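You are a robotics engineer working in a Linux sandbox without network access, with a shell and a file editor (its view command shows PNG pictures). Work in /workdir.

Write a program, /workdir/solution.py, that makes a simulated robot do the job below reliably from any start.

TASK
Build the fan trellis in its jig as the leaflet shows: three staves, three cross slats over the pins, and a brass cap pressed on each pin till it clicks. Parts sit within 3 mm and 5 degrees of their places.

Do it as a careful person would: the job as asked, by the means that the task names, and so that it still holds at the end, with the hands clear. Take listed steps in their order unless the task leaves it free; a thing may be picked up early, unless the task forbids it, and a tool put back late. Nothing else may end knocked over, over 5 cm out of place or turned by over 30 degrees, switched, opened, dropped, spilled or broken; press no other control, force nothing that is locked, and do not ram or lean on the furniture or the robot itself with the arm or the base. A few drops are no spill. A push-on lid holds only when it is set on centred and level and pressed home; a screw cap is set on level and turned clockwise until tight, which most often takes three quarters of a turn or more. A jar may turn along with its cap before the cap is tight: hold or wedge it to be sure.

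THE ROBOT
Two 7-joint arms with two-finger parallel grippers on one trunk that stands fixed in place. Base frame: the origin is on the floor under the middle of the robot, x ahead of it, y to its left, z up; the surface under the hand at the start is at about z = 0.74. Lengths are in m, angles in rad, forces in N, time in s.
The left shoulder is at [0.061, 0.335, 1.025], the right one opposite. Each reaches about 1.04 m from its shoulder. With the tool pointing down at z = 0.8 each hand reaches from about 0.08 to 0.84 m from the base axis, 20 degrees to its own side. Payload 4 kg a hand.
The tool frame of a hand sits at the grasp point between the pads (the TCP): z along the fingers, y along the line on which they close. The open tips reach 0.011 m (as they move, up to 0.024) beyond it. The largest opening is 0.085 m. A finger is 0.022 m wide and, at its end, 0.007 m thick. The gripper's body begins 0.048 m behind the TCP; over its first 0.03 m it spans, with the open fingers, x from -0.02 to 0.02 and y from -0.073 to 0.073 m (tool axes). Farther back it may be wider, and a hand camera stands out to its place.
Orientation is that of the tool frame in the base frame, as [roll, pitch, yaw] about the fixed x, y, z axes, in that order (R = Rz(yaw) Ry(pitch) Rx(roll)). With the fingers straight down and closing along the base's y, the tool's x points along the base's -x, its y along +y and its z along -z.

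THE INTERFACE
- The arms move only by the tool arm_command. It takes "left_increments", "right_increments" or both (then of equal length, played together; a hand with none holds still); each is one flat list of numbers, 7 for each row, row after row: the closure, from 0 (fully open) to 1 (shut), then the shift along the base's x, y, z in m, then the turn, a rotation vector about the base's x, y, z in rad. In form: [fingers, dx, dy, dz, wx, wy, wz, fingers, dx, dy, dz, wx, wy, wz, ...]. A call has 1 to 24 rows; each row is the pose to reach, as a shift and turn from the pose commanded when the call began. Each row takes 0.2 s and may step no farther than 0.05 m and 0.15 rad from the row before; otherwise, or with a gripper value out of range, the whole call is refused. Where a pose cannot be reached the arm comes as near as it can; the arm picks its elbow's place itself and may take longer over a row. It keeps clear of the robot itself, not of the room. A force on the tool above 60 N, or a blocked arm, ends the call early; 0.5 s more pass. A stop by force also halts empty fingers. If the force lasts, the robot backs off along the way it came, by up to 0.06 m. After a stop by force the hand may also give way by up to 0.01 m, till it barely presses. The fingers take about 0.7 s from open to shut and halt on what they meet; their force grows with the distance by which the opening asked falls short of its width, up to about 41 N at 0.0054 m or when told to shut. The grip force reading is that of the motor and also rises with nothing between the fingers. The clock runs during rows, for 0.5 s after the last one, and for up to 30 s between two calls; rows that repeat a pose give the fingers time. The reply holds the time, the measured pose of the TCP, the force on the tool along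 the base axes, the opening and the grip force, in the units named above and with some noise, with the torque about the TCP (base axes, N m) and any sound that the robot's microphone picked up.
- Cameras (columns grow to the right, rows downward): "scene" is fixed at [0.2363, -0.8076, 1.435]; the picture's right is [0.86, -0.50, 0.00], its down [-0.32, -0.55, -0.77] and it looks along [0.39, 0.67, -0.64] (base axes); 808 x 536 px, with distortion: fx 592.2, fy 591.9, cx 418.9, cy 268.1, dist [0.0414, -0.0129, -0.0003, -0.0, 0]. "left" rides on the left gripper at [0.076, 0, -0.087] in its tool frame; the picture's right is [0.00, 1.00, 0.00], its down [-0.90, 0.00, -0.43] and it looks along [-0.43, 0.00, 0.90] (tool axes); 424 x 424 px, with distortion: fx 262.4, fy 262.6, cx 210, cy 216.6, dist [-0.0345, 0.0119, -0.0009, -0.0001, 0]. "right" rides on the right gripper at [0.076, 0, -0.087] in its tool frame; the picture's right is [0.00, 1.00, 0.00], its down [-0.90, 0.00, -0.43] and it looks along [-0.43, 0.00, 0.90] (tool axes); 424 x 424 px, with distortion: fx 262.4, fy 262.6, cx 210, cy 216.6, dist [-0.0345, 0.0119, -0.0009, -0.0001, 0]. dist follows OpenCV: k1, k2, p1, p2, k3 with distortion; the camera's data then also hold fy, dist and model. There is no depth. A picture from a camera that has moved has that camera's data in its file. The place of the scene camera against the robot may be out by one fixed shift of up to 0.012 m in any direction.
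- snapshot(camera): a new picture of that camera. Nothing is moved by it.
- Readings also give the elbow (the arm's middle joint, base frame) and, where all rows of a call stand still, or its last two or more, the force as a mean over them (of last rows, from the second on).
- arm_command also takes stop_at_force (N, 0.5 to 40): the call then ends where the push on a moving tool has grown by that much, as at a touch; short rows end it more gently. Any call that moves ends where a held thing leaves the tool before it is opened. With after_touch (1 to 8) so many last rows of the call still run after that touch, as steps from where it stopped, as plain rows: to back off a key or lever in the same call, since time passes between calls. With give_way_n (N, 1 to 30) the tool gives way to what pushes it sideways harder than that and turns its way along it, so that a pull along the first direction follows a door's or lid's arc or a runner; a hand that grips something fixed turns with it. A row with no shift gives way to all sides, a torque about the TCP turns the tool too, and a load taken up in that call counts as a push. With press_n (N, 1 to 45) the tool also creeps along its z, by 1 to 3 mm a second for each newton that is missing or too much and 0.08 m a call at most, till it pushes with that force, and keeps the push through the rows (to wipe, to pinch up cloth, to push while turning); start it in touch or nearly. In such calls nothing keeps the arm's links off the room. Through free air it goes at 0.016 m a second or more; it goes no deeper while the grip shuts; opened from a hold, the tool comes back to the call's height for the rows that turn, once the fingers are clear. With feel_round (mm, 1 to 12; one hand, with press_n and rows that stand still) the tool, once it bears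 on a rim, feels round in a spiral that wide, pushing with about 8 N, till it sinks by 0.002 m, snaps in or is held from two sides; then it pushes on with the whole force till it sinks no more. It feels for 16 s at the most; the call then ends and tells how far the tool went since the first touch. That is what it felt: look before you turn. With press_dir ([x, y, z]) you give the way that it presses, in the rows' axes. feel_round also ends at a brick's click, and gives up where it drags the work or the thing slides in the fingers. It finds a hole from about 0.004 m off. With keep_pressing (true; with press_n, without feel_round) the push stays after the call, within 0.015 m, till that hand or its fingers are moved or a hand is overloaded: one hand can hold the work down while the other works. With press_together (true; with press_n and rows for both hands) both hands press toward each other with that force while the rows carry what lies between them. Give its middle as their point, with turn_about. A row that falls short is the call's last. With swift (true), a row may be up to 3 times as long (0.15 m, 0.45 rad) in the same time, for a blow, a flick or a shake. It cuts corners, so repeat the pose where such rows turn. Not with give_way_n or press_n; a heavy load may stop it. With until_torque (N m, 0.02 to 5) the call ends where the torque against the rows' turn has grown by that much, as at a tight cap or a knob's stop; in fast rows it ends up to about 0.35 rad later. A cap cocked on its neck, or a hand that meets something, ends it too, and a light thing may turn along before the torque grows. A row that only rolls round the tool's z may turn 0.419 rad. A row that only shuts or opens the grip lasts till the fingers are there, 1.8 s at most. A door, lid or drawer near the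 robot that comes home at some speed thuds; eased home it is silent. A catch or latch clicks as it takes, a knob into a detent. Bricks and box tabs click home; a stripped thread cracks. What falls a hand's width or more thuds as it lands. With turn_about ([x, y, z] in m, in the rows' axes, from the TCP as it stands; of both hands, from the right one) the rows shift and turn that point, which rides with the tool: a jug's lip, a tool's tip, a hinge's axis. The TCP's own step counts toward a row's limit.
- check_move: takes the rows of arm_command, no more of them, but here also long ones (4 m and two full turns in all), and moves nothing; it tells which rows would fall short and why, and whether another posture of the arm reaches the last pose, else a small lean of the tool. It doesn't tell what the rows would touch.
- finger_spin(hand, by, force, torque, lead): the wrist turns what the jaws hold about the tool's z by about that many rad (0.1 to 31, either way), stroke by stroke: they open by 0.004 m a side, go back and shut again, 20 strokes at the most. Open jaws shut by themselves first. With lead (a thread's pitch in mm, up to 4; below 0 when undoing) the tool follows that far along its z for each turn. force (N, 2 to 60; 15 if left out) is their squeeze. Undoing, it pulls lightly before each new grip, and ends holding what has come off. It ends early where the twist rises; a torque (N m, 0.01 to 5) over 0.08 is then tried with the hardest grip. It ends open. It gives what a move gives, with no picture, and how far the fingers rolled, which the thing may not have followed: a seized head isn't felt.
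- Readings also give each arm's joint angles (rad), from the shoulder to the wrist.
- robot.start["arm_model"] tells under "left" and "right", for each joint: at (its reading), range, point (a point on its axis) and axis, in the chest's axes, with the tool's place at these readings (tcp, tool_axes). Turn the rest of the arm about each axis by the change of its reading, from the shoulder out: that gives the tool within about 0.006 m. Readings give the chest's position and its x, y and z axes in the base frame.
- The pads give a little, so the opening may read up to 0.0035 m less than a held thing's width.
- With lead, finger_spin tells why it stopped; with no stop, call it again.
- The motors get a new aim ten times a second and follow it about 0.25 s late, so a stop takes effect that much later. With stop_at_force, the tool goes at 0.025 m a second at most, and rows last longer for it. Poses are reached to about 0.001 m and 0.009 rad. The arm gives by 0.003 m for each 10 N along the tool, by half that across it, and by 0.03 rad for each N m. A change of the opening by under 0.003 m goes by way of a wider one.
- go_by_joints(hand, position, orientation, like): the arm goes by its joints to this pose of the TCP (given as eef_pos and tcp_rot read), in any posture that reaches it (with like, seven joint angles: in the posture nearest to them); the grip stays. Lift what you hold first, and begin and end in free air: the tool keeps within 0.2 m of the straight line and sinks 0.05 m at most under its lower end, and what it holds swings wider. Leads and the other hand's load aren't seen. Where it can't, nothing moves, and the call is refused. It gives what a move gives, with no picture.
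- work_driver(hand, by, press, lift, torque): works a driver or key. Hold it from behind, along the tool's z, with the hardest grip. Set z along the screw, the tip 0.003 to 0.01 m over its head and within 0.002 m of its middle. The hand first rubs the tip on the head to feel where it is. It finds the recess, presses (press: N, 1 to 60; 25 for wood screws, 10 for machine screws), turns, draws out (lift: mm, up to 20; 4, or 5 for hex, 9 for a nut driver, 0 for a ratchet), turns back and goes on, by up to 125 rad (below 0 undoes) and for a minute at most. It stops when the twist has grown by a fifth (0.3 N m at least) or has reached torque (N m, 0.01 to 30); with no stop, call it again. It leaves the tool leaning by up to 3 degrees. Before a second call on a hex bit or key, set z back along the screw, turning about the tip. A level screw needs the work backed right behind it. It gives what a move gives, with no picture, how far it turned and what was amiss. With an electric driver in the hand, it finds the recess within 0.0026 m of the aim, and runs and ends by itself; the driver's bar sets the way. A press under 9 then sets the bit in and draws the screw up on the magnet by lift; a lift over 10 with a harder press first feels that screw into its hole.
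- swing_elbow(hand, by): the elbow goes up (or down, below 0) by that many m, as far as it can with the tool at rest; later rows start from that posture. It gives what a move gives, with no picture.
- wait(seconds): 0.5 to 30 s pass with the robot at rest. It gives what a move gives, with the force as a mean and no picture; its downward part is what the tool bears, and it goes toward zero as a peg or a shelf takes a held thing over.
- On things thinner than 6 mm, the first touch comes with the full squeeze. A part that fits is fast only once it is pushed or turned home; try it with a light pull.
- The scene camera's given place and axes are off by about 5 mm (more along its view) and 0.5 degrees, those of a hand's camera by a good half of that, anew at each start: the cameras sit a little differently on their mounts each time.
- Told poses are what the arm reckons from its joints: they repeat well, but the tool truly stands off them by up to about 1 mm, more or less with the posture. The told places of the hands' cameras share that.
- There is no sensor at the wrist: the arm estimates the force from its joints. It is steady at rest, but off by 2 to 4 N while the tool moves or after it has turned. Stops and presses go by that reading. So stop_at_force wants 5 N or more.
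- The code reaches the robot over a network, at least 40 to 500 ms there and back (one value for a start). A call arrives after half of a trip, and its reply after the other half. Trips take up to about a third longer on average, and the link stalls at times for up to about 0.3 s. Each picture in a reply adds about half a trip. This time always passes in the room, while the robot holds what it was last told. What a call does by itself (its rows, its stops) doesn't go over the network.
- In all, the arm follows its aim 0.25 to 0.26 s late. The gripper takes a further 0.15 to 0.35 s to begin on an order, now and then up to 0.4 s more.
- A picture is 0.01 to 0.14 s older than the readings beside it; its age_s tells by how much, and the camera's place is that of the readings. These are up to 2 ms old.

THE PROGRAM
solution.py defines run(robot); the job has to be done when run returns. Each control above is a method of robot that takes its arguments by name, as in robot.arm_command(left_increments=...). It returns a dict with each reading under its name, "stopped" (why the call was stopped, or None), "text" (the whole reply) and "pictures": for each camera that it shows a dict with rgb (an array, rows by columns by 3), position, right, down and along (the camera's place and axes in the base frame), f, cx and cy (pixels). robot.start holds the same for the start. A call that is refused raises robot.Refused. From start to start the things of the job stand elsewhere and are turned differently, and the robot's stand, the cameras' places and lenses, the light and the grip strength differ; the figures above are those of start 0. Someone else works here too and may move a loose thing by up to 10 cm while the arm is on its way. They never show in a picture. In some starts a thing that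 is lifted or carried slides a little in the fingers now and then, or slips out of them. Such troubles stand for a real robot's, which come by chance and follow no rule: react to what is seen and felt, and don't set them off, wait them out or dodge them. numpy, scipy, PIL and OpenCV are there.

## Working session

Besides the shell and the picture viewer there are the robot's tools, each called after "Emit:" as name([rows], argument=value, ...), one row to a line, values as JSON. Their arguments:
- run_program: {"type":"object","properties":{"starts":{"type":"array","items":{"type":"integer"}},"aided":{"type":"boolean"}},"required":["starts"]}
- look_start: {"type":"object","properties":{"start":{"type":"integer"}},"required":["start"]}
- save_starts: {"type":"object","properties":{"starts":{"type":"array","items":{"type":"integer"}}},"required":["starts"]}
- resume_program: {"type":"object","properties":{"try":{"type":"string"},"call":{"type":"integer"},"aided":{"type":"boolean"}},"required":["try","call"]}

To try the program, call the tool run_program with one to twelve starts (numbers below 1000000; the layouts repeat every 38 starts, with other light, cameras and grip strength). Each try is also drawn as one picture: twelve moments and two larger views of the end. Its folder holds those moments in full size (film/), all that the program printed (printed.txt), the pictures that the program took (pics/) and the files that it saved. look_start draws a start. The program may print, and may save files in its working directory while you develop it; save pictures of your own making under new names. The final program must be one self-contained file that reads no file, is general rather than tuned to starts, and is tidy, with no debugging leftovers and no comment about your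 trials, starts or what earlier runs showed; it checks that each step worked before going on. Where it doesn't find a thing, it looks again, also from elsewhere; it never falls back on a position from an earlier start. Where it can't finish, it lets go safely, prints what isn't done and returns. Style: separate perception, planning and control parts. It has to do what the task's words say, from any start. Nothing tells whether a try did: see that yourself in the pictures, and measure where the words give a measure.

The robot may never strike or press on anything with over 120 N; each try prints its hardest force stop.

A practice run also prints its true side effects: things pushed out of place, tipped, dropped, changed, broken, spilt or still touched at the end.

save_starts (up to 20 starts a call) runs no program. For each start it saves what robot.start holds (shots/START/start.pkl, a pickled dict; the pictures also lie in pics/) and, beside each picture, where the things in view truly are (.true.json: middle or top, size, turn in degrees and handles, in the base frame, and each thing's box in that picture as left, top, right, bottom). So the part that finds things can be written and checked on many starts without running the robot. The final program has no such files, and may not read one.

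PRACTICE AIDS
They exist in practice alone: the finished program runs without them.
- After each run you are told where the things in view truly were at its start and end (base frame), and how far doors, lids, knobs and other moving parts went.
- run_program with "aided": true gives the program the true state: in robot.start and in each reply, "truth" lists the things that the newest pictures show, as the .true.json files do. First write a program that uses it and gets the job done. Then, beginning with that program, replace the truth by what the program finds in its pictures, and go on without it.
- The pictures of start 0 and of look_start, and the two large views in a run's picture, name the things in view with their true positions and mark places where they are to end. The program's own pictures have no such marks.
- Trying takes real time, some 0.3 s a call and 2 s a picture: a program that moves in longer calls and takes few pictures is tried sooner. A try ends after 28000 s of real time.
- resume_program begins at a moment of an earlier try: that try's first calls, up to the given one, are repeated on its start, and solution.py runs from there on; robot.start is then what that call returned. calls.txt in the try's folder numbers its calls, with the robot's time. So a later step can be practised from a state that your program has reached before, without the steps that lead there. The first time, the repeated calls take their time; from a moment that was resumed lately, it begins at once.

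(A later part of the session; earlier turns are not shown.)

```bash
cd /workdir && cat src/60_arm.py && sed -n 1,402p src/70_job.py | head -c 20000
```

```text
# ==================================================================================================
# CONTROL
# ==================================================================================================

class Setback(Exception):
    """A step did not work out; the job looks round again and takes it up anew."""


class Arm:
    """One arm with its gripper and camera.

    `aim` is the pose that it was last told to take; `sag` is how far it stands below its readings.
    """

    ROWS_PER_CALL = 22

    def __init__(self, robot, hand):
        self.robot, self.hand = robot, hand
        chest = frame_of(robot.start["chest axes"], robot.start["chest position"])
        self.chain = Chain(robot.start["arm_model"][hand], chest)
        self.camera = Camera(hand)
        self.opening, self.sag, self.parked, self.clicks = FULL_GAP, 0.0, False, 0
        self.load = self.grasp = self.lie = None
        self._read(robot.start)
        self.aim = self.pose

    def _read(self, reply):
        axes = Rotation.from_euler("xyz", reply[f"{self.hand}_tcp_rot"]).as_matrix()
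        self.pose = shift(z=-self.sag) @ frame(axes, reply[f"{self.hand}_eef_pos"])
        self.joints = np.array(reply[f"{self.hand}_joint angles"])
        self.force = np.array(reply[f"{self.hand}_force"])
        self.gap = reply[f"{self.hand}_finger_gap"]
        self.clicks += any(sound in str(reply.get("heard")) for sound in ("snap", "click"))

    @property
    def lag(self):
        """How far the tool is held off its aim; the arm is springy, so this tells of a push."""
        return self.pose[:3, 3] - self.aim[:3, 3]

    def _command(self, control, goal, **arguments):
        try:
            reply = control(**arguments)
        except self.robot.Refused as refusal:
            raise Setback(f"a move of the {self.hand} arm was refused: {refusal}") from refusal
        self._read(reply)
        self.aim = self.pose if reply["stopped"] else goal
        if reply["stopped"]:
            raise Setback(f"the {self.hand} arm was stopped: {reply['stopped']}")
        if self.load and not self.holds():
            raise Setback(f"the {self.load.shape.name} is no longer in the fingers")

    def holds(self):
        return self.gap > self.grasp.width / 2

    def follow(self, poses, **options):
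        closure = float(np.clip(1 - self.opening / FULL_GAP, 0, 1))
        for first in range(0, len(poses), self.ROWS_PER_CALL):
            batch = poses[first:first + self.ROWS_PER_CALL]
            rows = [[closure, *(pose[:3, 3] - self.aim[:3, 3]), *rotvec(pose[:3, :3] @ self.aim[:3, :3].T)]
                    for pose in batch]
            options[f"{self.hand}_increments"] = np.ravel(rows).tolist()
            self._command(self.robot.arm_command, batch[-1], **options)

    def slide(self, goal, step, **options):
        """Goes straight to a pose nearby, by `step` a row, and comes to rest."""
        self.follow(glide(self.aim, goal, step) + [goal], **options)

    def home_in(self, goal):
        """Goes to a pose in free air nearby, and makes up for what it falls short by."""
        for _ in range(4):
            self.aim = self.pose
            self.slide(goal, 5 * MM)
            if norm(self.lag[:2]) < 0.3 * MM:
                break
        self.aim = self.pose

    def rise(self, height):
        self.slide(shift(z=height) @ self.aim, 10 * MM)

    def set_fingers(self, opening):
        self.opening = opening
        self.follow([self.aim])

    def grip(self, lie, grasp):
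        self.set_fingers(0)
        trace("grip", self.gap / MM, self.lag / MM)
        if not -4 * MM < self.gap - grasp.width < 2.5 * MM:
            self.set_fingers(grasp.opening)
            raise Setback(f"the fingers did not close on the {lie.shape.name}")
        self.load = Body(lie.shape, inverse(grasp.tool) @ lie.local, hand=self.hand)
        self.lie, self.grasp = lie, grasp

    def release(self):
        self.load = None
        self.set_fingers(self.grasp.opening)

    def swing_to(self, goal):
        """Goes by the joints to a pose in free air, which also brings the elbow up."""
        joints = self.chain.posture(goal)
        if joints is None:
            raise Setback(f"the {self.hand} arm has no posture for a pose")
        self._command(self.robot.go_by_joints, goal, hand=self.hand, like=joints.tolist(),
                      position=(goal[:3, 3] + self.sag * UP).tolist(),
                      orientation=Rotation.from_matrix(goal[:3, :3]).as_euler("xyz").tolist())

    def travel(self, goal, room):
        """Goes to a pose over all that lies about."""
        points = hand_points(round(max(self.opening, self.gap), 2))
        if self.load:
            points = np.vstack([points, carry(self.load.local, self.load.shape.corners)])

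        def go(pose):
            route = plan_route(self.chain, self.joints, self.aim, pose, points, room, 0.025 if self.load else 0.045)
            if route:
                self.follow(route + [pose])
            return bool(route)

        self.parked = False
        if not go(goal):
            if not go(at_hub(self.chain, self.aim)):
                self.rise(0.06)
                self.slide(at_hub(self.chain, self.aim), 0.03)
            self.swing_to(at_hub(self.chain, goal))
            if not go(goal):
                raise Setback(f"the {self.hand} arm finds no way to its goal")
        miss = offset(goal, self.pose)
        if norm(miss[:3]) > 4 * MM or norm(miss[3:]) > 2 * DEG:
            self.aim = self.pose
            raise Setback(f"the {self.hand} arm fell short of its goal")

    def look(self):
        view = View(self.robot.snapshot(camera=self.hand)["pictures"][self.hand], self.camera, self.gap, self.sag)
        self.aim = view.told
        return view


class Job:
    """The steps of the leaflet. Each is checked, and is taken up anew after a setback."""

    TRIES = 7
    HOVER = 37 * MM

    def __init__(self, robot):
        self.arms = [Arm(robot, hand) for hand in ("left", "right")]
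        self.bench = Bench()
        self.surveys, self.calibrated, self.fresh = 0, [], False
        self.troubles, self.slot, self.focus = [], None, None

    def build(self):
        """Builds as much as it can, in the leaflet's order; tells whether the last look bears it all out."""
        failures = Counter()
        while True:
            tasks = [task for task in self.bench.open_slots() or ["last look"] if failures[task] < self.TRIES]
            if not tasks:
                return False
            try:
                if not self.fresh:
                    self.clear_hands()
                    self.survey()
                elif isinstance(tasks[0], Slot):
                    self.fill(*self.choose(tasks))
                else:
                    self.last_look()
                    return True
            except Setback as setback:
                task = self.slot or tasks[0]
                print(f"{task}: {setback}")
                failures[task] += 1
                self.troubles += [] if self.focus is None else [self.focus]
                self.fresh = False
            self.slot = self.focus = None

    def shunned(self, places):
        """A cost for places near which something went wrong before."""
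        return sum((norm(places[..., :2] - place[:2]) < 0.02 for place in self.troubles), np.zeros(places.shape[:-1]))

    # ---- moving about and looking ----

    def parking(self, arm):
        return frame(pointing_down(0), (0.4, PARKING_Y * arm.chain.side, TABLE_Z + 0.18))

    def park(self, arm):
        if not arm.parked:
            arm.travel(self.parking(arm), Room(self.bench))
            if abs(arm.joints[Chain.SWIVEL]) > 0.4:
                arm.swing_to(self.parking(arm))
            arm.parked = True

    def travel(self, arm, goal, opening=None):
        """Takes an arm to a pose, with the other one out of the way."""
        for other in self.arms:
            if other is not arm:
                self.park(other)
        arm.opening = arm.opening if opening is None else opening
        arm.travel(goal, Room(self.bench))

    def overview(self, arm, places):
        views = []
        for pose in plan_overviews(arm.chain, places, Room(self.bench)):
            self.travel(arm, pose, None if arm.load else FULL_GAP)
            views.append(arm.look())
        return views

    def look_at(self, arm, target, distance, count, slant=0.35):
        views, room = [], Room(self.bench)
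        for _ in range(count):
            pose = plan_view(arm.chain, arm.aim, target, distance, 0.35 if views else slant, views, room)
            if pose is None:
                raise Setback("there is no way to look at it closely")
            self.travel(arm, pose, FULL_GAP)
            views.append(arm.look())
        return views

    def survey(self):
        """Finds everything on the table anew, from other viewpoints each time."""
        dx, dy = 0.03 * np.sin(2.4 * self.surveys), 0.05 * np.sin(1.7 * self.surveys)
        self.surveys += 1
        places = [(0.46, 0.42), (0.63, 0.42), (0.8, 0.42), (0.8, 0.13), (0.63, 0.13), (0.46, 0.13)]
        views = {}
        for arm in self.arms:
            views[arm] = self.overview(arm, [(x + dx, (y + dy) * arm.chain.side) for x, y in places])
            if arm not in self.calibrated:
                calibrate(views[arm])
        every = [view for arm in self.arms for view in views[arm]]
        top = TopView(every)
        if not self.bench.find_fixtures(top, every):
            raise Setback("the board or the jig is not to be seen")
        for arm in reversed(self.arms):
            if arm not in self.calibrated:
                self.calibrate(arm, views[arm])
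        self.bench.find_parts(top, every)
        trace("survey", *self.bench.bodies())
        self.fresh = True

    def calibrate(self, arm, earlier):
        """Finds the camera's seat and the arm's sag on the jig, and corrects earlier views."""
        jig = self.bench.jig
        views = self.look_at(arm, jig.place, 0.24, 3)
        if not all(self.bench.track([view]) for view in views):
            raise Setback("the jig is not where it was")
        calibrate(views, jig)
        underside = carry(jig.pose, box(steps(165, 5), steps(110, 5), (-12,)))
        sag = np.clip((underside[:, 2] - resting_z(underside, [self.bench.board])).min(), -5 * MM, 5 * MM)
        trace("calibrated", arm.hand, sag / MM, offset(CAMERA_MOUNT, arm.camera.local) / slack(1, 1))
        arm.sag, arm.aim, jig.local = sag, shift(z=-sag) @ arm.aim, shift(z=-sag) @ jig.local
        for view in earlier:
            view.told = view.local = shift(z=-sag) @ view.told
        self.calibrated.append(arm)

    def nearest_arm(self, place):
        return min(self.arms, key=lambda arm: norm(place - arm.chain.shoulder) + 0.12 * arm.parked)

    def last_look(self):
        """Checks the whole trellis; the hand stays high above it."""
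        jig, arm = self.bench.jig, self.nearest_arm(self.bench.jig.place)
        views = self.look_at(arm, jig.place, 0.24, 2) + self.overview(arm, [jig.place[:2]])
        if not self.bench.track(views):
            raise Setback("the jig is not where it was")
        self.bench.review(views)
        if self.bench.open_slots():
            raise Setback("a part is not in its place")

    def inspect(self, part, placed):
        """Looks at a loose part from several sides; gives the views."""
        self.focus, arm = part.place, self.nearest_arm(part.place)
        if part.shape is CAP:
            views = self.look_at(arm, part.place, 0.17, 3, slant=0)
        else:
            views = self.look_at(arm, part.place, 0.22 if part.shape in STAVES else 0.19, 2)
        on_jig = JIG.solids[0].distance(carry(inverse(self.bench.jig.pose), part.place) * (1, 1, 0)) < 1 * MM
        if on_jig and not self.bench.track(views, part):
            raise Setback("the jig is not where it was")
        if not (placed and self.bench.confirm(views, part, 0.6) or self.bench.identify(views, part)):
            raise Setback(f"the {part.shape.name} is not where it was")
        return views

    # ---- one part ----

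    def choose(self, slots):
        """The slot to fill next, and the part to fill it with."""
        alike = STAVES if slots[0].shape in STAVES else SLATS if slots[0].shape in SLATS else (CAP,)
        needed = sum(slot.shape in alike and slot not in self.bench.built for step in LEAFLET for slot in step)
        options = []
        for rank, part in enumerate(part for part in self.bench.loose if part.shape in alike):
            for turn_of_slot, slot in enumerate(slot for slot in slots if part.shape in (slot.shape, *STAVES)):
                distance = norm(part.place - self.bench.seat(slot)[:3, 3])
                doubt = 1.5 * (part.shape is not slot.shape or rank >= needed) + self.shunned(part.place)
                # What lies on top of other things, or nearly in a slot already, comes first.
                cost = distance + doubt + 0.1 * turn_of_slot - 30 * part.place[2] * (alike != (CAP,)) - 3 * (distance < 0.015)
                options.append((cost, slot, part))
        if not options:
            raise Setback("no such part is to be seen")
        return min(options, key=lambda option: option[0])[1:]

    def fill(self, slot, part):
        """Brings a part into a slot, by way of a free spot where it has to be gripped anew."""
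        self.slot, direct = slot, None
        for _ in range(7):
            views = self.inspect(part, placed=direct and slot.shape is not CAP)
            if part.shape is not slot.shape:
                raise Setback(f"seen closely, this is a {part.shape.name}")
            if self.bench.sits_in(part, slot):
                if slot.shape is CAP:
                    self.press_with_tips(part, slot)
                break
            self.bench.ground(part)
            lie, room = Lie(part), Room(self.bench, part)
            seats = seatings(self.bench.seat(slot), slot.shape)
            direct = lie.upright and plan_transfer(self.arms, lie, lambda grasp: (seats, 0), room)
            if direct:
                part, clicked = self.place(self.pick(direct, part, views), slot)
                if clicked:
                    break
            elif lie.upright or slot.shape is CAP:
                transfer = plan_regrasp(self.arms, self.bench, part, slot, self.shunned)
                part = self.set_down(self.pick(transfer, part, views), transfer.end)
            else:
                transfer = plan_transfer(self.arms, lie, lambda grasp: (meetings(lie, room), 0), room)
                part = self.put_aside(self.hand_over(self.pick(transfer, part, views)))
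        else:
            raise Setback("the part does not come to sit right")
        self.bench.build_in(part, slot)
        trace("BUILT", str(slot))

    def pick(self, transfer, part, views):
        """Grips a loose part as a transfer says; gives the arm that holds it."""
        if not transfer:
            raise Setback("no hand gets at the part")
        arm, grasp = transfer.arm, transfer.grasp
        self.travel(arm, shift(z=self.HOVER) @ transfer.start @ grasp.tool, grasp.opening + 0.02)
        views = [view for view in views if view.camera is arm.camera] + [arm.look()]
        if not self.bench.confirm(views, part):
            raise Setback(f"the {part.shape.name} has been moved")
        self.bench.ground(part)
        lie = Lie(part)
        goal = max(lie.frames, key=lambda start: start[:3, 0] @ transfer.start[:3, 0]) @ grasp.tool
        arm.set_fingers(grasp.opening)
        above = shift(z=20 * MM) @ goal
        arm.follow(glide(arm.aim, above, 10 * MM) + glide(above, goal, 5 * MM) + [goal])
        trace("down", arm.lag / MM)
        if arm.lag[2] > 2.5 * MM:
            raise Setback("the fingers came down on something")
        arm.grip(lie, grasp)
        self.bench.loose.remove(part)
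        self.focus = None
        return arm

    def hand_over(self, giver):
        """Passes a long part to the other hand, which takes it a side further round; gives that arm."""
        taker, room = next(arm for arm in self.arms if arm is not giver), Room(self.bench)
        plan = plan_handover(giver, taker, room)
        if plan is None:
            raise Setback("the hands cannot meet to turn the part over")
        held, lie, grasp, taken = plan

        def way_out(arm, pose):
            back = pose @ shift(z=-0.04)
            return back, shift(y=0.15 * arm.chain.side) @ back

        self.travel(giver, held @ giver.grasp.tool)
        back, aside = way_out(taker, taken @ grasp.tool)
        taker.opening = grasp.opening + 0.01
        taker.travel(aside, room)
        taker.slide(back, 0.02)
        taker.slide(taken @ grasp.tool, 5 * MM)
        taker.grip(lie, grasp)
        giver.release()
        back, aside = way_out(giver, giver.aim)
        giver.slide(back, 8 * MM)
        giver.slide(aside, 0.03)
        return taker

    def let_go(self, arm):
        """Opens the fingers and lifts them clear; gives the part, which now counts as loose."""
        part = Body(arm.load.shape, arm.pose @ arm.load.local)
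        self.bench.loose.append(part)
        arm.release()
        arm.rise(self.HOVER)
        return part

    def set_down(self, arm, end):
        self.focus, goal = end[:3, 3], end @ arm.grasp.tool
        self.travel(arm, shift(z=20 * MM) @ goal)
        arm.slide(goal, 4 * MM)
        trace("set down", arm.lag / MM)
        if arm.lag[2] > 6 * MM:
            raise Setback("something lies on the spot")
        return self.let_go(arm)

    def put_aside(self, arm):
        """Sets the held part down on a free spot nearby; gives the part."""
        spots, free = free_spots(self.bench, arm.load.shape)
        places = spots[free][:, :3, 3]
        costs = spot_costs(places, arm.pose[:3, 3], arm.load.shape) + 3 * self.shunned(places)
        ends = settings_down(arm.lie, np.eye(4), spots[free], costs)
        _, end = cheapest(arm.chain, *ends(arm.grasp), arm.grasp, Room(self.bench))
        if end is None:
            raise Setback("there is no free spot for the held part")
        return self.set_down(arm, end)

    def place(self, arm, slot):
        """Puts the held part into its slot; gives the part, and whether it clicked home."""
        clicks = arm.clicks
        for _ in range(3):
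            seat = self.take_aim(arm, slot)
            if seat is None:
                self.find_jig(arm)
            elif slot.shape is CAP and self.set_on_pin(arm, seat):
                self.press(arm, clicks, 40)
                return self.let_go(arm), arm.clicks > clicks
            elif slot.shape is not CAP and self.lower(arm, seat):
                return self.let_go(arm), False
        raise Setback("the part does not go in")

    def take_aim(self, arm, slot):
        """Hovers over a slot; gives the pose that the load is to take, or None if the jig is gone."""
        seat = self.bench.seat(slot)
        _, end = cheapest(arm.chain, seatings(seat, slot.shape), 0, arm.grasp, Room(self.bench))
        if end is None:
            raise Setback("the slot cannot be reached with this grip")
        height = self.HOVER - carry(slot.local, slot.shape.corners)[:, 2].min()
        views = []
        for pose in plan_aiming(arm.chain, shift(z=height) @ end @ arm.grasp.tool, slot.shape, Room(self.bench)):
            self.travel(arm, pose)
            views.append(arm.look())
            if not self.bench.track(views, arm.load):
                return None
        if not self.bench.track_load(views, arm.load):
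            raise Setback("the part does not sit right in the fingers")
        found = self.bench.find_pin(views, slot, arm.load) if slot.shape is CAP else self.bench.seat(slot)
        if found is None:
            raise Setback("the pin is not bare")
        found = found @ inverse(seat) @ end
        arm.slide(shift(z=height) @ found @ inverse(arm.load.local), 10 * MM)
        return found

    def find_jig(self, arm):
        x, y, _ = self.bench.jig.place
        views = self.overview(arm, [(x + dx, y + dy) for dx, dy in ((-0.05, 0.1), (0.1, 0.1), (0.1, -0.1), (-0.05, -0.1))])
        if not views or not self.bench.find_fixtures(TopView(views), views, arm.load):
            raise Setback("the jig is not where it was")

    def over(self, pose, height):
        return shift(*self.bench.jig.pose[:3, 2] * height) @ pose

    def lower(self, arm, seat):
        """Lowers a stave or slat home, feeling round if it catches; tells whether it got there."""
        goal = seat @ inverse(arm.load.local)
        arm.home_in(self.over(goal, 22 * MM if arm.load.shape in SLATS else 12 * MM))
        target = self.over(goal, -1 * MM)
        arm.slide(target, 2.5 * MM)
        trace("lowered", arm.lag / MM)
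        for radius in (1 * MM, 2 * MM):
            if arm.lag[2] > 3.2 * MM:
                angles = np.arange(13) * np.pi / 6
                arm.follow([shift(radius * np.cos(a), radius * np.sin(a)) @ target for a in angles] + [target] * 2)
                trace("WIGGLED", arm.lag / MM)
        return arm.lag[2] <= 3.2 * MM

    def set_on_pin(self, arm, seat):
        """Brings the cap's mouth over the pin's tip, lets it centre itself there, and grips it anew."""
        goal = seat @ inverse(arm.load.local)
        for x, y in ((0, 0), (1.5, 0), (-1.5, 0), (0, 2), (0, -2)):
            tried = shift(*seat[:3, :3] @ (x * MM, y * MM, 0)) @ goal
            arm.home_in(self.over(tried, 13 * MM))
            arm.slide(self.over(tried, 6.3 * MM), 2 * MM)
            trace("entered", arm.lag / MM)
            if arm.lag[2] < 2.2 * MM:
                arm.release()
                arm.slide(self.over(seat @ arm.grasp.tool, 1.5 * MM), 2 * MM)
                arm.grip(arm.lie, arm.grasp)
                return True
            arm.slide(self.over(tried, 13 * MM), 2 * MM)
        return False

    def press(self, arm, clicks, most):
        """Presses down in short steps, until a step after a new click or up to `most` newtons."""
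        up, start, rest = self.bench.jig.pose[:3, 2], arm.pose[:3, 3], arm.force
        for _ in range(16):
            drift, clicked = arm.pose[:3, 3] - start, arm.clicks > clicks
            arm.slide(shift(*-3 * MM * up - 0.6 * (drift - up * (drift @ up))) @ arm.aim, 2 * MM)
            if clicked or (arm.force - rest) @ up > most:
                break
        trace("press", (arm.pose[:3, 3] - start) / MM, arm.lag / MM, arm.force - rest, arm.clicks - clicks)
        arm.slide(frame(arm.aim[:3, :3], start + up * min(0, (arm.pose[:3, 3] - start) @ up + 1 * MM)), 4 * MM)

    def press_with_tips(self, cap, slot):
        """Presses home, with the shut fingers, a cap that stands on its pin."""
        tips = Grasp(0, shift(z=7.5 * MM + tip_reach(0)) @ frame(pointing_down(0)), 0, 0)
        seats, room = seatings(self.bench.seat(slot), CAP), Room(self.bench, cap)
        (_, end), arm = min(((cheapest(arm.chain, seats, 0, tips, room), arm) for arm in self.arms), key=lambda o: o[0][0])
        if end is None:
            raise Setback("no hand gets at the cap to press it")
        self.travel(arm, shift(z=25 * MM) @ end @ tips.tool)
        arm.set_fingers(0)
        arm.slide(shift(z=5 * MM) @ end @ tips.tool, 4 * MM)
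        clicks = arm.clicks
        self.press(arm, clicks, 45)
        if arm.clicks == clicks:
            print(f"{slot}: pressed hard, but no click was heard")
        arm.rise(self.HOVER)

    def clear_hands(self):
        """Sets down what a hand still holds, and lifts the hands clear of all things."""
        for arm in self.arms:
            if arm.load and arm.holds():
                self.put_aside(arm)
            arm.load = self.focus = None
            if arm.aim[2, 3] < TABLE_Z + 0.11:
                arm.rise(TABLE_Z + 0.12 - arm.aim[2, 3])

    def begin(self):
        """Brings both elbows up and the hands out to the sides."""
        for arm in self.arms:
            with suppress(Setback):
                arm.swing_to(self.parking(arm))
                arm.parked = True

    def finish(self):
        """Leaves both hands empty and clear; with no free spot, a load is set down where it is."""
        with suppress(Setback):
            self.clear_hands()
        for arm in (arm for arm in self.arms if arm.load):
            with suppress(Setback):
                arm.slide(shift(z=TABLE_Z - arm.aim[2, 3]) @ arm.aim, 4 * MM, stop_at_force=6)
            with suppress(Setback):
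                self.let_go(arm)


def run(robot):
    job = Job(robot)
    job.begin()
    try:
        done = job.build()
    finally:
        job.finish()
    undone = [str(slot) for step in LEAFLET for slot in step if slot not in job.bench.built]
    print("The trellis is built." if done else "Not done: " + ", ".join(undone or ["the last look"]))
```

```bash
cd /workdir && cat src/70_job.py | tail -c +19900; cat dev/wrap.py dev/t10.py dev/v.py dev/t18.py dev/show.py dev/ed.py
```

```text
"""Development only: records every call for offline replay; the program never sees the truth."""
import pickle,time,sys,traceback,numpy as np
DROPS=[0,0]
class Logged:
    def __init__(s,robot,path='calls.pkl'):
        s._r=robot;s.Refused=robot.Refused;s._f=open(path,'wb');s.start=dict(robot.start)
        s._log('start',{},dict(s.start));s.truth=s.start.pop('truth',None) or [];s.t=0;s.n=0;s.armed=False;s.p,s.left=DROPS;s.rng=np.random.default_rng()
    def _log(s,*a): pickle.dump(a,s._f);s._f.flush()
    def inject(s,kw):
        k=[k for k in kw if 'incre' in k][0];R=np.reshape(kw[k],(-1,7)).copy()
        armed,s.armed=s.armed,len(R)==1 and R[0,0]==1
        if armed and len(R)>6 and R[-1,3]>.01 and s.rng.random()<s.p and s.left>0:
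            i=s.rng.integers(2,len(R)-2);R[i:,0]=.5;kw[k]=R[:i+3].ravel().tolist();s.left-=1;return k
    def __getattr__(s,name):
        def call(**kw):
            s.n+=1;inj=name=='arm_command' and s.inject(kw)
            try: r=getattr(s._r,name)(**kw)
            except s.Refused as e: s._log(name,kw,str(e));raise
            if inj:r=s._r.arm_command(**{inj:[1,0,0,0,0,0,0]});r['stopped']='INJECTED DROP'
            s._log(name,kw,r);s.t=r.get('time',s.t)
            if name=='snapshot':s.truth=r.get('truth') or []
            elif name!='arm_command':s.trace('JOINTS')
            if r.get('heard') and r['heard']!='snap':s.trace('HEARD',r['heard'])
            return {k:v for k,v in r.items() if k!='truth'}
        return call
def fmt(x,T):
    if hasattr(x,'shape') and hasattr(x,'local'):
        k=x.shape.name.split()[0];c=[t for t in T if k in t['name']];P=x.pose
        p=(P@[0,0,{'pinned':.009,'notched':.0025,'jig':-.0025}.get(k,0),1])[:3];tl=np.degrees(np.arccos(np.clip(P[2,2],-1,1)))
        if not c: return f'<{k} {fmt(p*1e3,T)} t{tl:.0f}>'
        t=min(c,key=lambda t:np.linalg.norm(p-t['centre']));e=(p-t['centre'])*1e3
        if np.abs(e).max()>15:return f'<{k} NONE {fmt(p*1e3,T)}>'
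        return f"<{k} e{fmt(e,T)} t{tl:.0f}/{t['tilt']}>"
    if isinstance(x,np.ndarray):return '['+' '.join('%.1f'%v for v in x.ravel())+']'
    if isinstance(x,(float,np.floating)):return '%.3g'%x if abs(x)<.1 or abs(x)>10 else '%.2f'%x
    if isinstance(x,tuple):return ' '.join(fmt(v,T) for v in x)
    return str(x)
def wrap(run,G,path='calls.pkl',log='log.txt'):
    def run2(robot):
        r=Logged(robot,path);f=open(log,'w')
        def trace(*a):print(f'[{r.n} {r.t:.0f}s]',fmt(a,r.truth),file=f,flush=True)
        def say(*a):trace('SAY',*a);print(f'[{r.n}]',*a)
        hook(G,r);G['print']=say;G['trace']=r.trace=trace
        try: run(r)
        except Exception: say(traceback.format_exc()[-500:])
    return run2
def calls(path):
    out=[]
    with open(path,'rb') as f:
        while True:
            try: out.append(pickle.load(f))
            except EOFError: return out
def hook(G,r,path='eps.pkl'):
    """records the arguments of the bench's perception calls"""
    f=open(path,'wb');V=G['View'];vi=V.__init__
    def init(s,*a):vi(s,*a);s.n=r.n
    V.__init__=init
    def pk(x,B):
        if isinstance(x,V):return ('view',x.n,x.camera.hand,x.camera.local,x.camera.references,x.told,x.gap)
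        if isinstance(x,G['Body']):return ('body',x.shape.name,x.pose,x.hand,B.loose.index(x) if x in B.loose else None)
        if isinstance(x,G['Slot']):return ('slot',x.shape.name,x.side,x.row)
        if isinstance(x,list):return [pk(y,B) for y in x]
        return None if isinstance(x,G['TopView']) else x
    def w(name,fn):
        def g(B,*a,**k):
            st=dict(board=B.board and B.board.local,jig=B.jig and B.jig.local,built=[(pk(s,B),b.local) for s,b in B.built.items()],loose=[(b.shape.name,b.pose) for b in B.loose])
            pickle.dump((name,r.n,st,pk(list(a),B)),f);f.flush();return fn(B,*a,**k)
        return g
    for name in ('identify','confirm','track','track_load','find_parts','find_fixtures','find_pin','find_near'):
        if hasattr(G['Bench'],name):setattr(G['Bench'],name,w(name,getattr(G['Bench'],name)))
# planner on true layouts
exec(open('/workdir/dev/v.py').read())
from ov import truth
from types import SimpleNamespace as NS
last=[0]
def trace(*a):last[0]=a[1]
for s in eval(sys.argv[1]):
    d=pickle.load(open(f'shots/{s}/start.pkl','rb'));T=truth(s);rg=np.random.default_rng(s);t0=time.time()
    job=Job(NS(start=d));B=job.bench
    for t in T:
        n=t['name'];c=np.array(t['centre']);Y=turn(z=t['yaw']*DEG)
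        if 'board' in n:B.board=Body(BOARD,shift(*c[:2],BOARD_Z))
        elif 'jig' in n:B.jig=Body(JIG,shift(*c[:2],JIG_Z)@Y)
        elif 'pinned' in n:B.loose.append(Body(PINNED,shift(*c-(0,0,.009))@Y))
        elif 'notched' in n:B.loose.append(Body(NOTCHED,shift(*c-(0,0,.002))@Y))
        elif 'slat' in n:B.loose.append(Body([x for x in SLATS if x.name[:4]==n[:4]][0],shift(*c)))
        elif 'cap' in n:B.loose.append(Body(CAP,shift(*c+(0,0,.0005))@turn(z=rg.uniform(0,6.3))@turn(y=t['tilt']*DEG)))
    o=str(s)
    while B.open_slots():
        try:slot,part=job.choose(B.open_slots())
        except Setback:o+=' none';break
        o+=' '
        for i in range(5):
            seats=seatings(B.seat(slot),slot.shape);lie=Lie(part)
            direct=lie.upright and plan_transfer(job.arms,lie,lambda g:(seats,0),Room(B,part))
            tr=direct or plan_regrasp(job.arms,B,part,slot,job.shunned)
            if not tr:o+='FAIL';break
            o+=f"{tr.arm.hand[0].upper()}{np.arccos(-tr.grasp.tool[2,2])/DEG:.0f}"+(f'({last[0]:.0f})' if last[0]>3 else '')
            if direct:break
            o+='>';P=tr.end@lie.local
            if part.shape is CAP:
                a=np.pi/2*round(np.arccos(np.clip(P[2,2],-1,1))/(np.pi/2));P=shift(*P[:2,3],resting_z(P[None,:3,3],B.bodies(part))[0]+.0075)@turn(z=np.arctan2(P[1,2],P[0,2]))@turn(y=a)
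            part.local=P
        part.local=B.seat(slot);B.build_in(part,slot)
    print(o,f'{time.time()-t0:.0f}s',flush=True)
import os;os.environ['OPENBLAS_NUM_THREADS']='1'
import sys,glob,pickle,time;sys.path.insert(0,'/workdir/dev')
from mont import mont
for _f in sorted(glob.glob('/workdir/src/*.py')): exec(compile(open(_f).read(),_f,'exec'))
np.set_printoptions(precision=2,suppress=True,linewidth=200,legacy="1.25")
def load(r): return pickle.load(open(f'/workdir/runs/{r}/out.pkl','rb'))
def mk(p,cam):
    v=View(p,cam,p['gap']);v.rgb=p['rgb'];v.p=p;return v
def draw(v,bodies,others=(),k=3,mask=True,crop=None):
    im=cv2.resize(np.ascontiguousarray(v.rgb[...,::-1]),None,fx=k,fy=k,interpolation=cv2.INTER_CUBIC)
    if mask:
        cs,_=cv2.findContours(cv2.resize((~v.open_area()).astype(np.uint8),None,fx=k,fy=k),cv2.RETR_LIST,cv2.CHAIN_APPROX_NONE);cv2.drawContours(im,cs,-1,(255,128,0),1)
    if bodies:
        o=Outline(v,list(bodies),others)
        for u in (v.project(o.points())+.5)*k-.5: cv2.circle(im,tuple(int(round(x)) for x in u),1,(255,0,255),-1)
    if crop is not None:
        u=(v.project(np.array(crop[0]))+.5)*k;im=cv2.getRectSubPix(im,(crop[1]*k,)*2,tuple(float(x) for x in np.clip(u,0,423*k)))
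    return im
def tune(P,score,steps=(1.0,0.5,0.3),keys=None):
    for st in steps:
        for k in keys or list(P):
            x0=P[k];f=lambda x:score({**P,k:x})
            xs=[x0-st,x0,x0+st];ys=[f(x) for x in xs]
            for _ in range(4):
                if ys[0]>ys[1] and ys[0]>ys[2]: xs=[xs[0]-st]+xs[:2];ys=[f(xs[0])]+ys[:2]
                elif ys[2]>ys[1]: xs=xs[1:]+[xs[2]+st];ys=ys[1:]+[f(xs[2])]
            d=ys[0]-2*ys[1]+ys[2]
            P[k]=round(float(xs[1]+(np.clip(0.5*(ys[0]-ys[2])/d,-1,1)*st if d<0 else 0)),2)
        print(st,score(P),P,flush=True)
from wrap import calls
def rundir(s): return sorted(glob.glob(f'/workdir/runs/*_start{s}'))[-1] if isinstance(s,int) else '/workdir/runs/'+s
def allviews(s,cams=None):
    C=calls(rundir(s)+'/calls.pkl');cams=cams or {h:Camera(h) for h in ('left','right')};V=[]
    for n,(name,kw,r) in enumerate(C):
        if name=='snapshot':
            h=kw['camera'];p=r['pictures'][h];p['gap']=last[h+'_finger_gap'];v=mk(p,cams[h]);v.n=n;v.truth=r.get('truth');V.append(v)
        elif isinstance(r,dict): last=r
    return V,C[0][2].get('truth')
def cmp(b,T):
    k=b.shape.name.split()[0];c=[t for t in T if k in t['name']]
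    if not c: return f' {k}?'
    t=min(c,key=lambda t:norm(b.place[:2]-t['centre'][:2]));e=norm(b.place[:2]-t['centre'][:2])*1e3
    a=(heading_of(b.pose)/DEG-t['yaw']+180)%360-180
    if k in('short','medium','long','board'):a=a%180-90
    if k=='cap':return f' c{e:.0f}' if e<8 else f' c!{b.place}'
    return f' {k[:2]}{e:.0f}'+(f'/{a:.0f}!' if abs(a)>2 else '')
S6=[40, 42, 45, 46, 55, 58, 59, 60, 64, 68, 72, 74]
def setup(s):
    _,cams,b,j=[d for d in pickle.load(open('/workdir/dev/cal6.pkl','rb')) if d[0]==s][0]
    A,T=allviews(f'006_start{s}')
    for v in A:v.camera.local=cams[v.camera.hand]
    L=[v for v in A if v.camera.hand=='left'];R=[v for v in A if v.camera.hand=='right']
    return L,R,T,Body(BOARD,b),Body(JIG,j)
def trace(*a):pass
from wrap import fmt
SH={s.name:s for s in (CAP,JIG,BOARD,*STAVES,*SLATS)}
def runs(pat):return [os.path.basename(os.path.dirname(p)) for q in pat.split() for p in sorted(glob.glob(f'/workdir/runs/{q}/eps.pkl'))]
def episodes(run,names,sel=lambda n,a:True):
    """yields (call number, make) ; make() gives a fresh (bench, args, truth)"""
    C=calls(rundir(run)+'/calls.pkl')
    for name,n,st,args in calls(rundir(run)+'/eps.pkl'):
        if name not in names.split() or not sel(n,args):continue
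        def make(st=st,args=args):
            B=Bench();cams={};T=[]
            if st['board'] is not None:B.board=Body(BOARD,st['board'])
            if st['jig'] is not None:B.jig=Body(JIG,st['jig'])
            B.built={Slot(SH[s[1]],s[2],s[3]):Body(SH[s[1]],l,B.jig) for s,l in st['built']};B.loose=[Body(SH[s],p) for s,p in st['loose']]
            def up(x):
                if isinstance(x,list):return [up(y) for y in x]
                if not isinstance(x,tuple):return x
                if x[0]=='slot':return Slot(SH[x[1]],x[2],x[3])
                if x[0]=='body':return B.loose[x[4]] if x[4] is not None else Body(SH[x[1]],x[2],hand=x[3])
                c=cams.setdefault(x[2],Camera(x[2]));c.local,c.references=x[3],x[4];r=C[x[1]][2]
                v=View(r['pictures'][x[2]],c,x[6]);v.told=v.local=x[5];v.n=x[1];v.rgb=r['pictures'][x[2]]['rgb'];v.truth=r.get('truth') or []
                T[:]=v.truth+[t for t in T if t not in v.truth];return v
            return B,up(args),T
        yield n,make
# t18 RUNS NAMES [shape] [from to]: re-runs recorded perception calls
exec(open('/workdir/dev/v.py').read())
a=sys.argv[3:];sh=a.pop(0) if a and not a[0].isdigit() else '';lo,hi=map(int,a) if a else (0,9999)
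for r in runs(sys.argv[1]):
  for name in sys.argv[2].split():
    for n,make in episodes(r,name,lambda n,a:lo<=n<=hi and (not sh or sh in a[1][1])):
        B,args,T=make();t0=time.time()
        def trace(*a):print(r[4:],n,fmt(a,T)[:250])
        if name in('find_parts','find_fixtures'):args[0]=TopView(args[1])
        res=getattr(B,name)(*args)
        if name=='find_parts':trace('=>',time.time()-t0,' '.join(cmp(b,T) for b in B.loose))
# show.py RUN n n n ... : raw pictures of those calls
exec(open('/workdir/dev/v.py').read())
s=sys.argv[1];V,T=allviews(int(s) if s.isdigit() else s);ns=[int(a) for a in sys.argv[2:]]
ims=[]
for n in ns:
    v=min(V,key=lambda v:abs(v.n-n));im=draw(v,[],k=2,mask=False);cv2.putText(im,f'{v.n} {v.camera.hand}',(5,30),0,1,(0,0,255),2);ims.append(im)
mont(ims,min(3,len(ims)) if len(ims)!=4 else 2,640 if len(ims)<5 else 520)
class F:
    def __init__(s,k):
        import glob;s.p=glob.glob(f'/workdir/src/{k}*')[0];s.s=open(s.p).read()
    def __enter__(s):return s
    def __exit__(s,t,*a):
        if t is None:open(s.p,'w').write(s.s)
    def r(s,a,b):
        assert s.s.count(a)==1,(s.s.count(a),a);s.s=s.s.replace(a,b)
    def span(s,a,b,new):
        assert s.s.count(a)==1,(s.s.count(a),a);i=s.s.index(a);j=s.s.index(b,i+1) if b else len(s.s);s.s=s.s[:i]+new+s.s[j:]
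```

```bash
cd /workdir && cat src/30_fit.py
```

```text
# ==================================================================================================
# PERCEPTION
# ==================================================================================================

RED, GOLD, LIGHT, GREY = range(4)

# How the four colour channels fall across the outline of each material, from inside to outside,
# and how much a change in either direction counts besides.
EDGE_FALL = np.array([[0, 0, -0.15, -0.25, 0, 0, 0, 0],
                      [0, -0.5, 0, 0.3, 0, 0, 0, 0],
                      [-1.6, 0, 0, 0, 0, 0, 0, 0],
                      [1.3, 0, 0, 0, 0.3, 0, 0.05, 0.2],
                      [0, 0.7, 0.3, 0, 1, 0, 0, 0],
                      [0, 0.35, 0, 0, 0, 0.05, 0, 0.2],
                      [0, 0, -0.15, -0.25, 0, 0, 0, 0],
                      [0, 0, 0, 0, 0, 0, 0.5, 0]], np.float32)
FAINTEST_EDGE = 0.03


class Camera:
    """A hand camera: its seat in the tool frame, and how the table and the board look in it."""

    def __init__(self, hand):
        self.hand, self.local, self.references = hand, CAMERA_MOUNT, None


class View:
    """One picture of a hand camera, in colour channels that depend little on the light."""

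    def __init__(self, picture, camera, gap, sag=0.0):
        self.camera, self.gap = camera, round(gap, 4)
        told = frame_of([picture["right"], picture["down"], picture["along"]], picture["position"])
        self.told = self.local = shift(z=-sag) @ told @ inverse(CAMERA_MOUNT)
        self.focal = np.array([picture["f"], picture.get("fy", picture["f"])])
        self.centre = np.array([picture["cx"], picture["cy"]])
        self.distortion = picture.get("dist", np.zeros(5))
        rgb = cv2.GaussianBlur(np.asarray(picture["rgb"], np.float32), (0, 0), 0.7)
        r, g, b = cv2.split(np.log(rgb + 12))
        self.colours = cv2.merge([r - g - 0.25 * (g - b), g - b, g, rgb.mean(2) / 128])
        self.size = np.array(r.shape[::-1])
        self._open_area = (None, None)

    @property
    def eye(self):
        return self.local @ self.camera.local

    def pose_of(self, body):
        return self.local @ body.local if body.hand else body.pose

    def pixels(self, points):
        """Pixels of points in the camera's frame."""
        flat = points[..., :2] / np.maximum(points[..., 2:], 1e-3)
        x, y = np.clip(flat[..., 0], -1.5, 1.5), np.clip(flat[..., 1], -1.5, 1.5)
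        k1, k2, p1, p2, k3 = self.distortion
        r2 = np.minimum(x * x + y * y, 1.6)
        radial = 1 + r2 * (k1 + r2 * (k2 + r2 * k3))
        skew = np.stack([2 * p1 * x * y + p2 * (r2 + 2 * x * x), p1 * (r2 + 2 * y * y) + 2 * p2 * x * y], -1)
        return (flat * radial[..., None] + skew) * self.focal + self.centre

    def project(self, points):
        return self.pixels(carry(inverse(self.eye), points))

    def open_area(self):
        """Mask of the pixels that the gripper leaves free."""
        if self._open_area[0] is not self.camera.local:
            covered = np.zeros(self.size[::-1], np.uint8)
            for index, solid in enumerate(make_gripper(round(self.gap, 3)).solids):
                corners = self.pixels(carry(inverse(self.camera.local), solid.points))
                hull = cv2.convexHull(corners.round().astype(np.int32))
                cv2.fillConvexPoly(covered, hull, 1)
                cv2.polylines(covered, [hull], True, 1, 2 if index < 2 else 6)
            self._open_area = (self.camera.local, covered == 0)
        return self._open_area[1]

    def inside(self, pixels):
        return np.all((pixels > 4) & (pixels < self.size - 5), axis=-1)

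    def shows(self, pixels):
        index = np.clip(pixels, 0, self.size - 1).round().astype(int)
        return self.inside(pixels) & self.open_area()[index[..., 1], index[..., 0]]

    def sample(self, pixels):
        """Colours at a two-dimensional array of pixels."""
        return cv2.remap(self.colours, pixels.astype(np.float32), None, cv2.INTER_LINEAR,
                         borderMode=cv2.BORDER_REPLICATE)


class Outline:
    """The stretches of some bodies' outlines that one view should show."""

    def __init__(self, view, bodies, others):
        self.view, self.bodies = view, bodies
        to_camera = inverse(view.eye)
        columns = zip(*(self._edges(number, to_camera) for number in range(len(bodies))))
        body, local, point, side, span, material, solid, inner, foot = (np.concatenate(c) for c in columns)

        # An edge is of use if nothing hides either side and something else lies behind it.
        depth = np.tile(norm(point), 2)
        margin = side * (1.6 * point[:, 2:] / view.focal[0])
        rays = unit(np.vstack([point + margin, point - margin]))
        outer = np.arange(len(rays)) < len(point)
        bodies_twice, solids_twice, materials_twice = (np.tile(a, 2) for a in (body, solid, material))
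        hidden, alike, backed = np.zeros((3, len(rays)), bool)
        for number, other in enumerate(bodies + [b for b in others if b not in bodies]):
            back = inverse(to_camera @ view.pose_of(other))
            turned = rays @ back[:3, :3].T
            for index, piece in enumerate(other.shape.solids):
                entry = piece.entry(back[:3, 3], turned)
                entry[(bodies_twice == number) & (solids_twice == index)] = np.inf
                hidden |= entry < depth - 2.5 * MM
                alike |= (entry < np.inf) & (materials_twice == piece.material)
                backed |= (entry < np.inf) & (bodies_twice != number)
        # Against the wooden table, pine does not show, and of redwood only the upper edges do.
        on_table = ~backed[outer]
        faint = on_table & ((material == PINE) | (material == REDWOOD) & foot)
        keep = ~hidden[outer] & ~hidden[~outer] & np.where(inner, on_table, ~alike[outer] & ~faint)

        self.body, self.local, self.material = body[keep], local[keep], np.where(inner, CREASE, material)[keep]
        pixel = view.pixels(point[keep])
        along = view.pixels(point[keep] + span[keep]) - pixel
        across = unit(along[:, ::-1] * (1, -1))
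        outward = view.pixels(point[keep] + margin[keep]) - pixel
        self.normal = across * np.sign(np.sum(across * outward, 1))[:, None]
        self.length = np.minimum(norm(along), 4.0)
        self.edge = self.strength = None

    def _edges(self, number, to_camera):
        """A body's samples in the picture: on its silhouette, and on a stave's inner edges."""
        body = self.bodies[number]
        shape, pose = body.shape, to_camera @ self.view.pose_of(body)
        sight = shape.samples - inverse(pose)[:3, 3]
        facing_a, facing_b = (np.sum(sight * faces, 1) < 0 for faces in (shape.faces_a, shape.faces_b))
        inner = facing_a & facing_b & (shape.materials == REDWOOD)
        index = np.flatnonzero((facing_a != facing_b) | inner)
        pixel = self.view.pixels(carry(pose, shape.samples[index]))
        index = index[self.view.inside(pixel) if shape.name == "gripper" else self.view.shows(pixel)]
        side = unit(np.cross(shape.spans[index], sight[index]))
        side *= np.sign(np.sum(side * shape.outward[index], 1))[:, None]
        foot = shape.outward[index] @ self.view.pose_of(body)[2, :3] < -0.5
        return (np.full(len(index), number), shape.samples[index], carry(pose, shape.samples[index]),
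                side @ pose[:3, :3].T, shape.spans[index] @ pose[:3, :3].T,
                shape.materials[index], shape.owners[index], inner[index], foot)

    def points(self):
        poses = np.array([self.view.pose_of(body) for body in self.bodies])[self.body]
        return np.einsum("nij,nj->ni", poses[:, :3, :3], self.local) + poses[:, :3, 3]

    def _fall(self, change):
        return np.einsum("nkc,nc->nk", np.dstack([change, np.abs(change)]), EDGE_FALL[self.material])

    def contrast(self, shifts):
        """How well the picture bears the outline out, for each of some shifts of it."""
        pixels, normal = self.view.project(self.points()[:, None] + shifts), self.normal[:, None]
        fall = self._fall(self.view.sample(pixels - normal) - self.view.sample(pixels + normal))
        return self.length @ ((np.clip(fall / (4 * FAINTEST_EDGE), 0, 1) - 0.4) * self.view.shows(pixels))

    def search(self, reach):
        """Finds the picture's edge across each sample, at most `reach` pixels away."""
        pixel = self.view.project(self.points())
        across = steps(reach + 2, 1)
        colours = self.view.sample(pixel[:, None] + across[:, None] * self.normal[:, None])
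        fall = self._fall(colours[:, :-2] - colours[:, 2:])
        middle = fall[:, 1:-1]
        peaks = np.where((middle >= fall[:, :-2]) & (middle > fall[:, 2:]) & (middle > FAINTEST_EDGE), middle, 0)
        best = np.argmax(peaks * np.exp(-0.7 * (across[2:-2] / reach) ** 2), 1)
        rows = np.arange(len(best))
        before, at, after = (fall[rows, best + k] for k in range(3))
        fraction = np.clip((before - after) / np.minimum(2 * (before - 2 * at + after), -1e-9), -0.5, 0.5)
        self.edge = pixel + (across[2:-2][best] + fraction)[:, None] * self.normal
        self.strength = np.minimum(peaks[rows, best] / (3 * FAINTEST_EDGE), 1)

    def misfit(self):
        """Points, their pixel distance outside the edges found, and its gradient in space."""
        points, eye = self.points(), self.view.eye
        seen = carry(inverse(eye), points)
        miss = np.sum((self.view.pixels(seen) - self.edge) * self.normal, 1)
        sideways = self.normal * self.view.focal / seen[:, 2:]
        gradient = np.c_[sideways, -np.sum(sideways * seen[:, :2], 1) / seen[:, 2]]
        return points, miss, gradient @ eye[:3, :3].T


@dataclass
class Match:
    """For each outline sample of a fit: whose it is, its length in pixels, how well it is borne out."""
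    bodies: list
    body: np.ndarray
    material: np.ndarray
    newest: np.ndarray
    local: np.ndarray
    length: np.ndarray
    support: np.ndarray

    def of(self, body):
        return self.body == self.bodies.index(body)

    def seen(self, which=slice(None)):
        return self.length[which].sum()

    def share(self, which=slice(None)):
        return (self.length * self.support)[which].sum() / (self.seen(which) + 5)

    def evidence(self, which=slice(None), par=0.5):
        return (self.length * (self.support - par))[which].sum()


def slack(shifts, turns):
    """How far a pose may be off: mm along and degrees about its own axes."""
    return np.r_[np.broadcast_to(shifts, 3) * MM, np.broadcast_to(turns, 3) * DEG]


TOLD_POSE_SLACK = slack(0.25, 0.07)
BLOOM_SLACK = 0.4
EDGE_NOISE = 1.5


def fit(views, bodies, loose, others=(), reaches=(7, 4, 2, 2)):
    """Moves the `loose` bodies or cameras until the outlines of `bodies` lie on the views' edges.

    `loose` maps each to its expected pose and its slack. The told tool poses give a little too,
    and each material may look a little wider or narrower than it is. `others` only hide things.
    """
    loose = {**loose, **{view: (view.told, TOLD_POSE_SLACK) for view in views}}
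    column = {item: 6 * number for number, item in enumerate(loose)}
    count = 6 * len(loose)
    stiffness = np.concatenate([s for _, s in loose.values()] + [np.full(len(EDGE_FALL), BLOOM_SLACK)]) ** -2.0
    bloom = np.zeros(len(EDGE_FALL))

    def derivatives(outline, points, gradient):
        view, rows = outline.view, np.zeros((len(points), len(stiffness)))
        moment = np.cross(points, gradient)

        def add(item, pose, which, sign):
            if item in column and which.any():
                x, y, z = pose[:3, 3]
                about = moment[which] + gradient[which] @ np.array([[0, -z, y], [z, 0, -x], [-y, x, 0]])
                rows[which, column[item]:column[item] + 6] = sign * np.hstack(
                    [gradient[which] @ pose[:3, :3], about @ pose[:3, :3]])

        for number, body in enumerate(bodies):
            add(body, view.pose_of(body), outline.body == number, 1)
        for parent in {body.parent for body in bodies} - {None}:
            add(parent, parent.pose, np.array([b.parent is parent for b in bodies])[outline.body], 1)
        add(view, view.local, np.array([not b.hand for b in bodies])[outline.body], -1)
        add(view.camera, view.eye, outline.body >= 0, -1)
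        rows[np.arange(len(points)), count + outline.material] = 1
        return rows

    for reach in reaches:
        outlines = [o for o in (Outline(view, bodies, others) for view in views) if len(o.body)]
        for outline in outlines:
            outline.search(reach)
        for tolerance in (reach / 2, reach / 3):
            drift = np.concatenate([offset(expected, item.local) for item, (expected, _) in loose.items()] + [bloom])
            matrix, pull = np.diag(stiffness), stiffness * drift
            for outline in outlines:
                points, miss, gradient = outline.misfit()
                miss = miss + bloom[outline.material]
                weight = outline.length * outline.strength / (1 + (miss / tolerance) ** 2) / EDGE_NOISE ** 2
                rows = derivatives(outline, points, gradient)
                weighted = rows.T * (weight * (2 / reach) ** 2)
                matrix += weighted @ rows
                pull += weighted @ miss
            step = -np.linalg.solve(matrix, pull)
            bloom += step[count:]
            for item, start in column.items():
                item.local = nudged(item.local, step[start:start + 6])

    tables = [(np.zeros(0, int), np.zeros(0, int), np.zeros(0, bool), np.zeros((0, 3)), np.zeros(0), np.zeros(0))]
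    for o in outlines:
        miss = o.misfit()[1] + bloom[o.material]
        support = o.strength * np.exp(-(miss / 1.2) ** 2)
        tables.append((o.body, o.material, np.full(len(miss), o.view is views[-1]), o.local, o.length, support))
    for view in views:
        view.local = view.told
    return Match(bodies, *(np.concatenate(c) for c in zip(*tables)))
```

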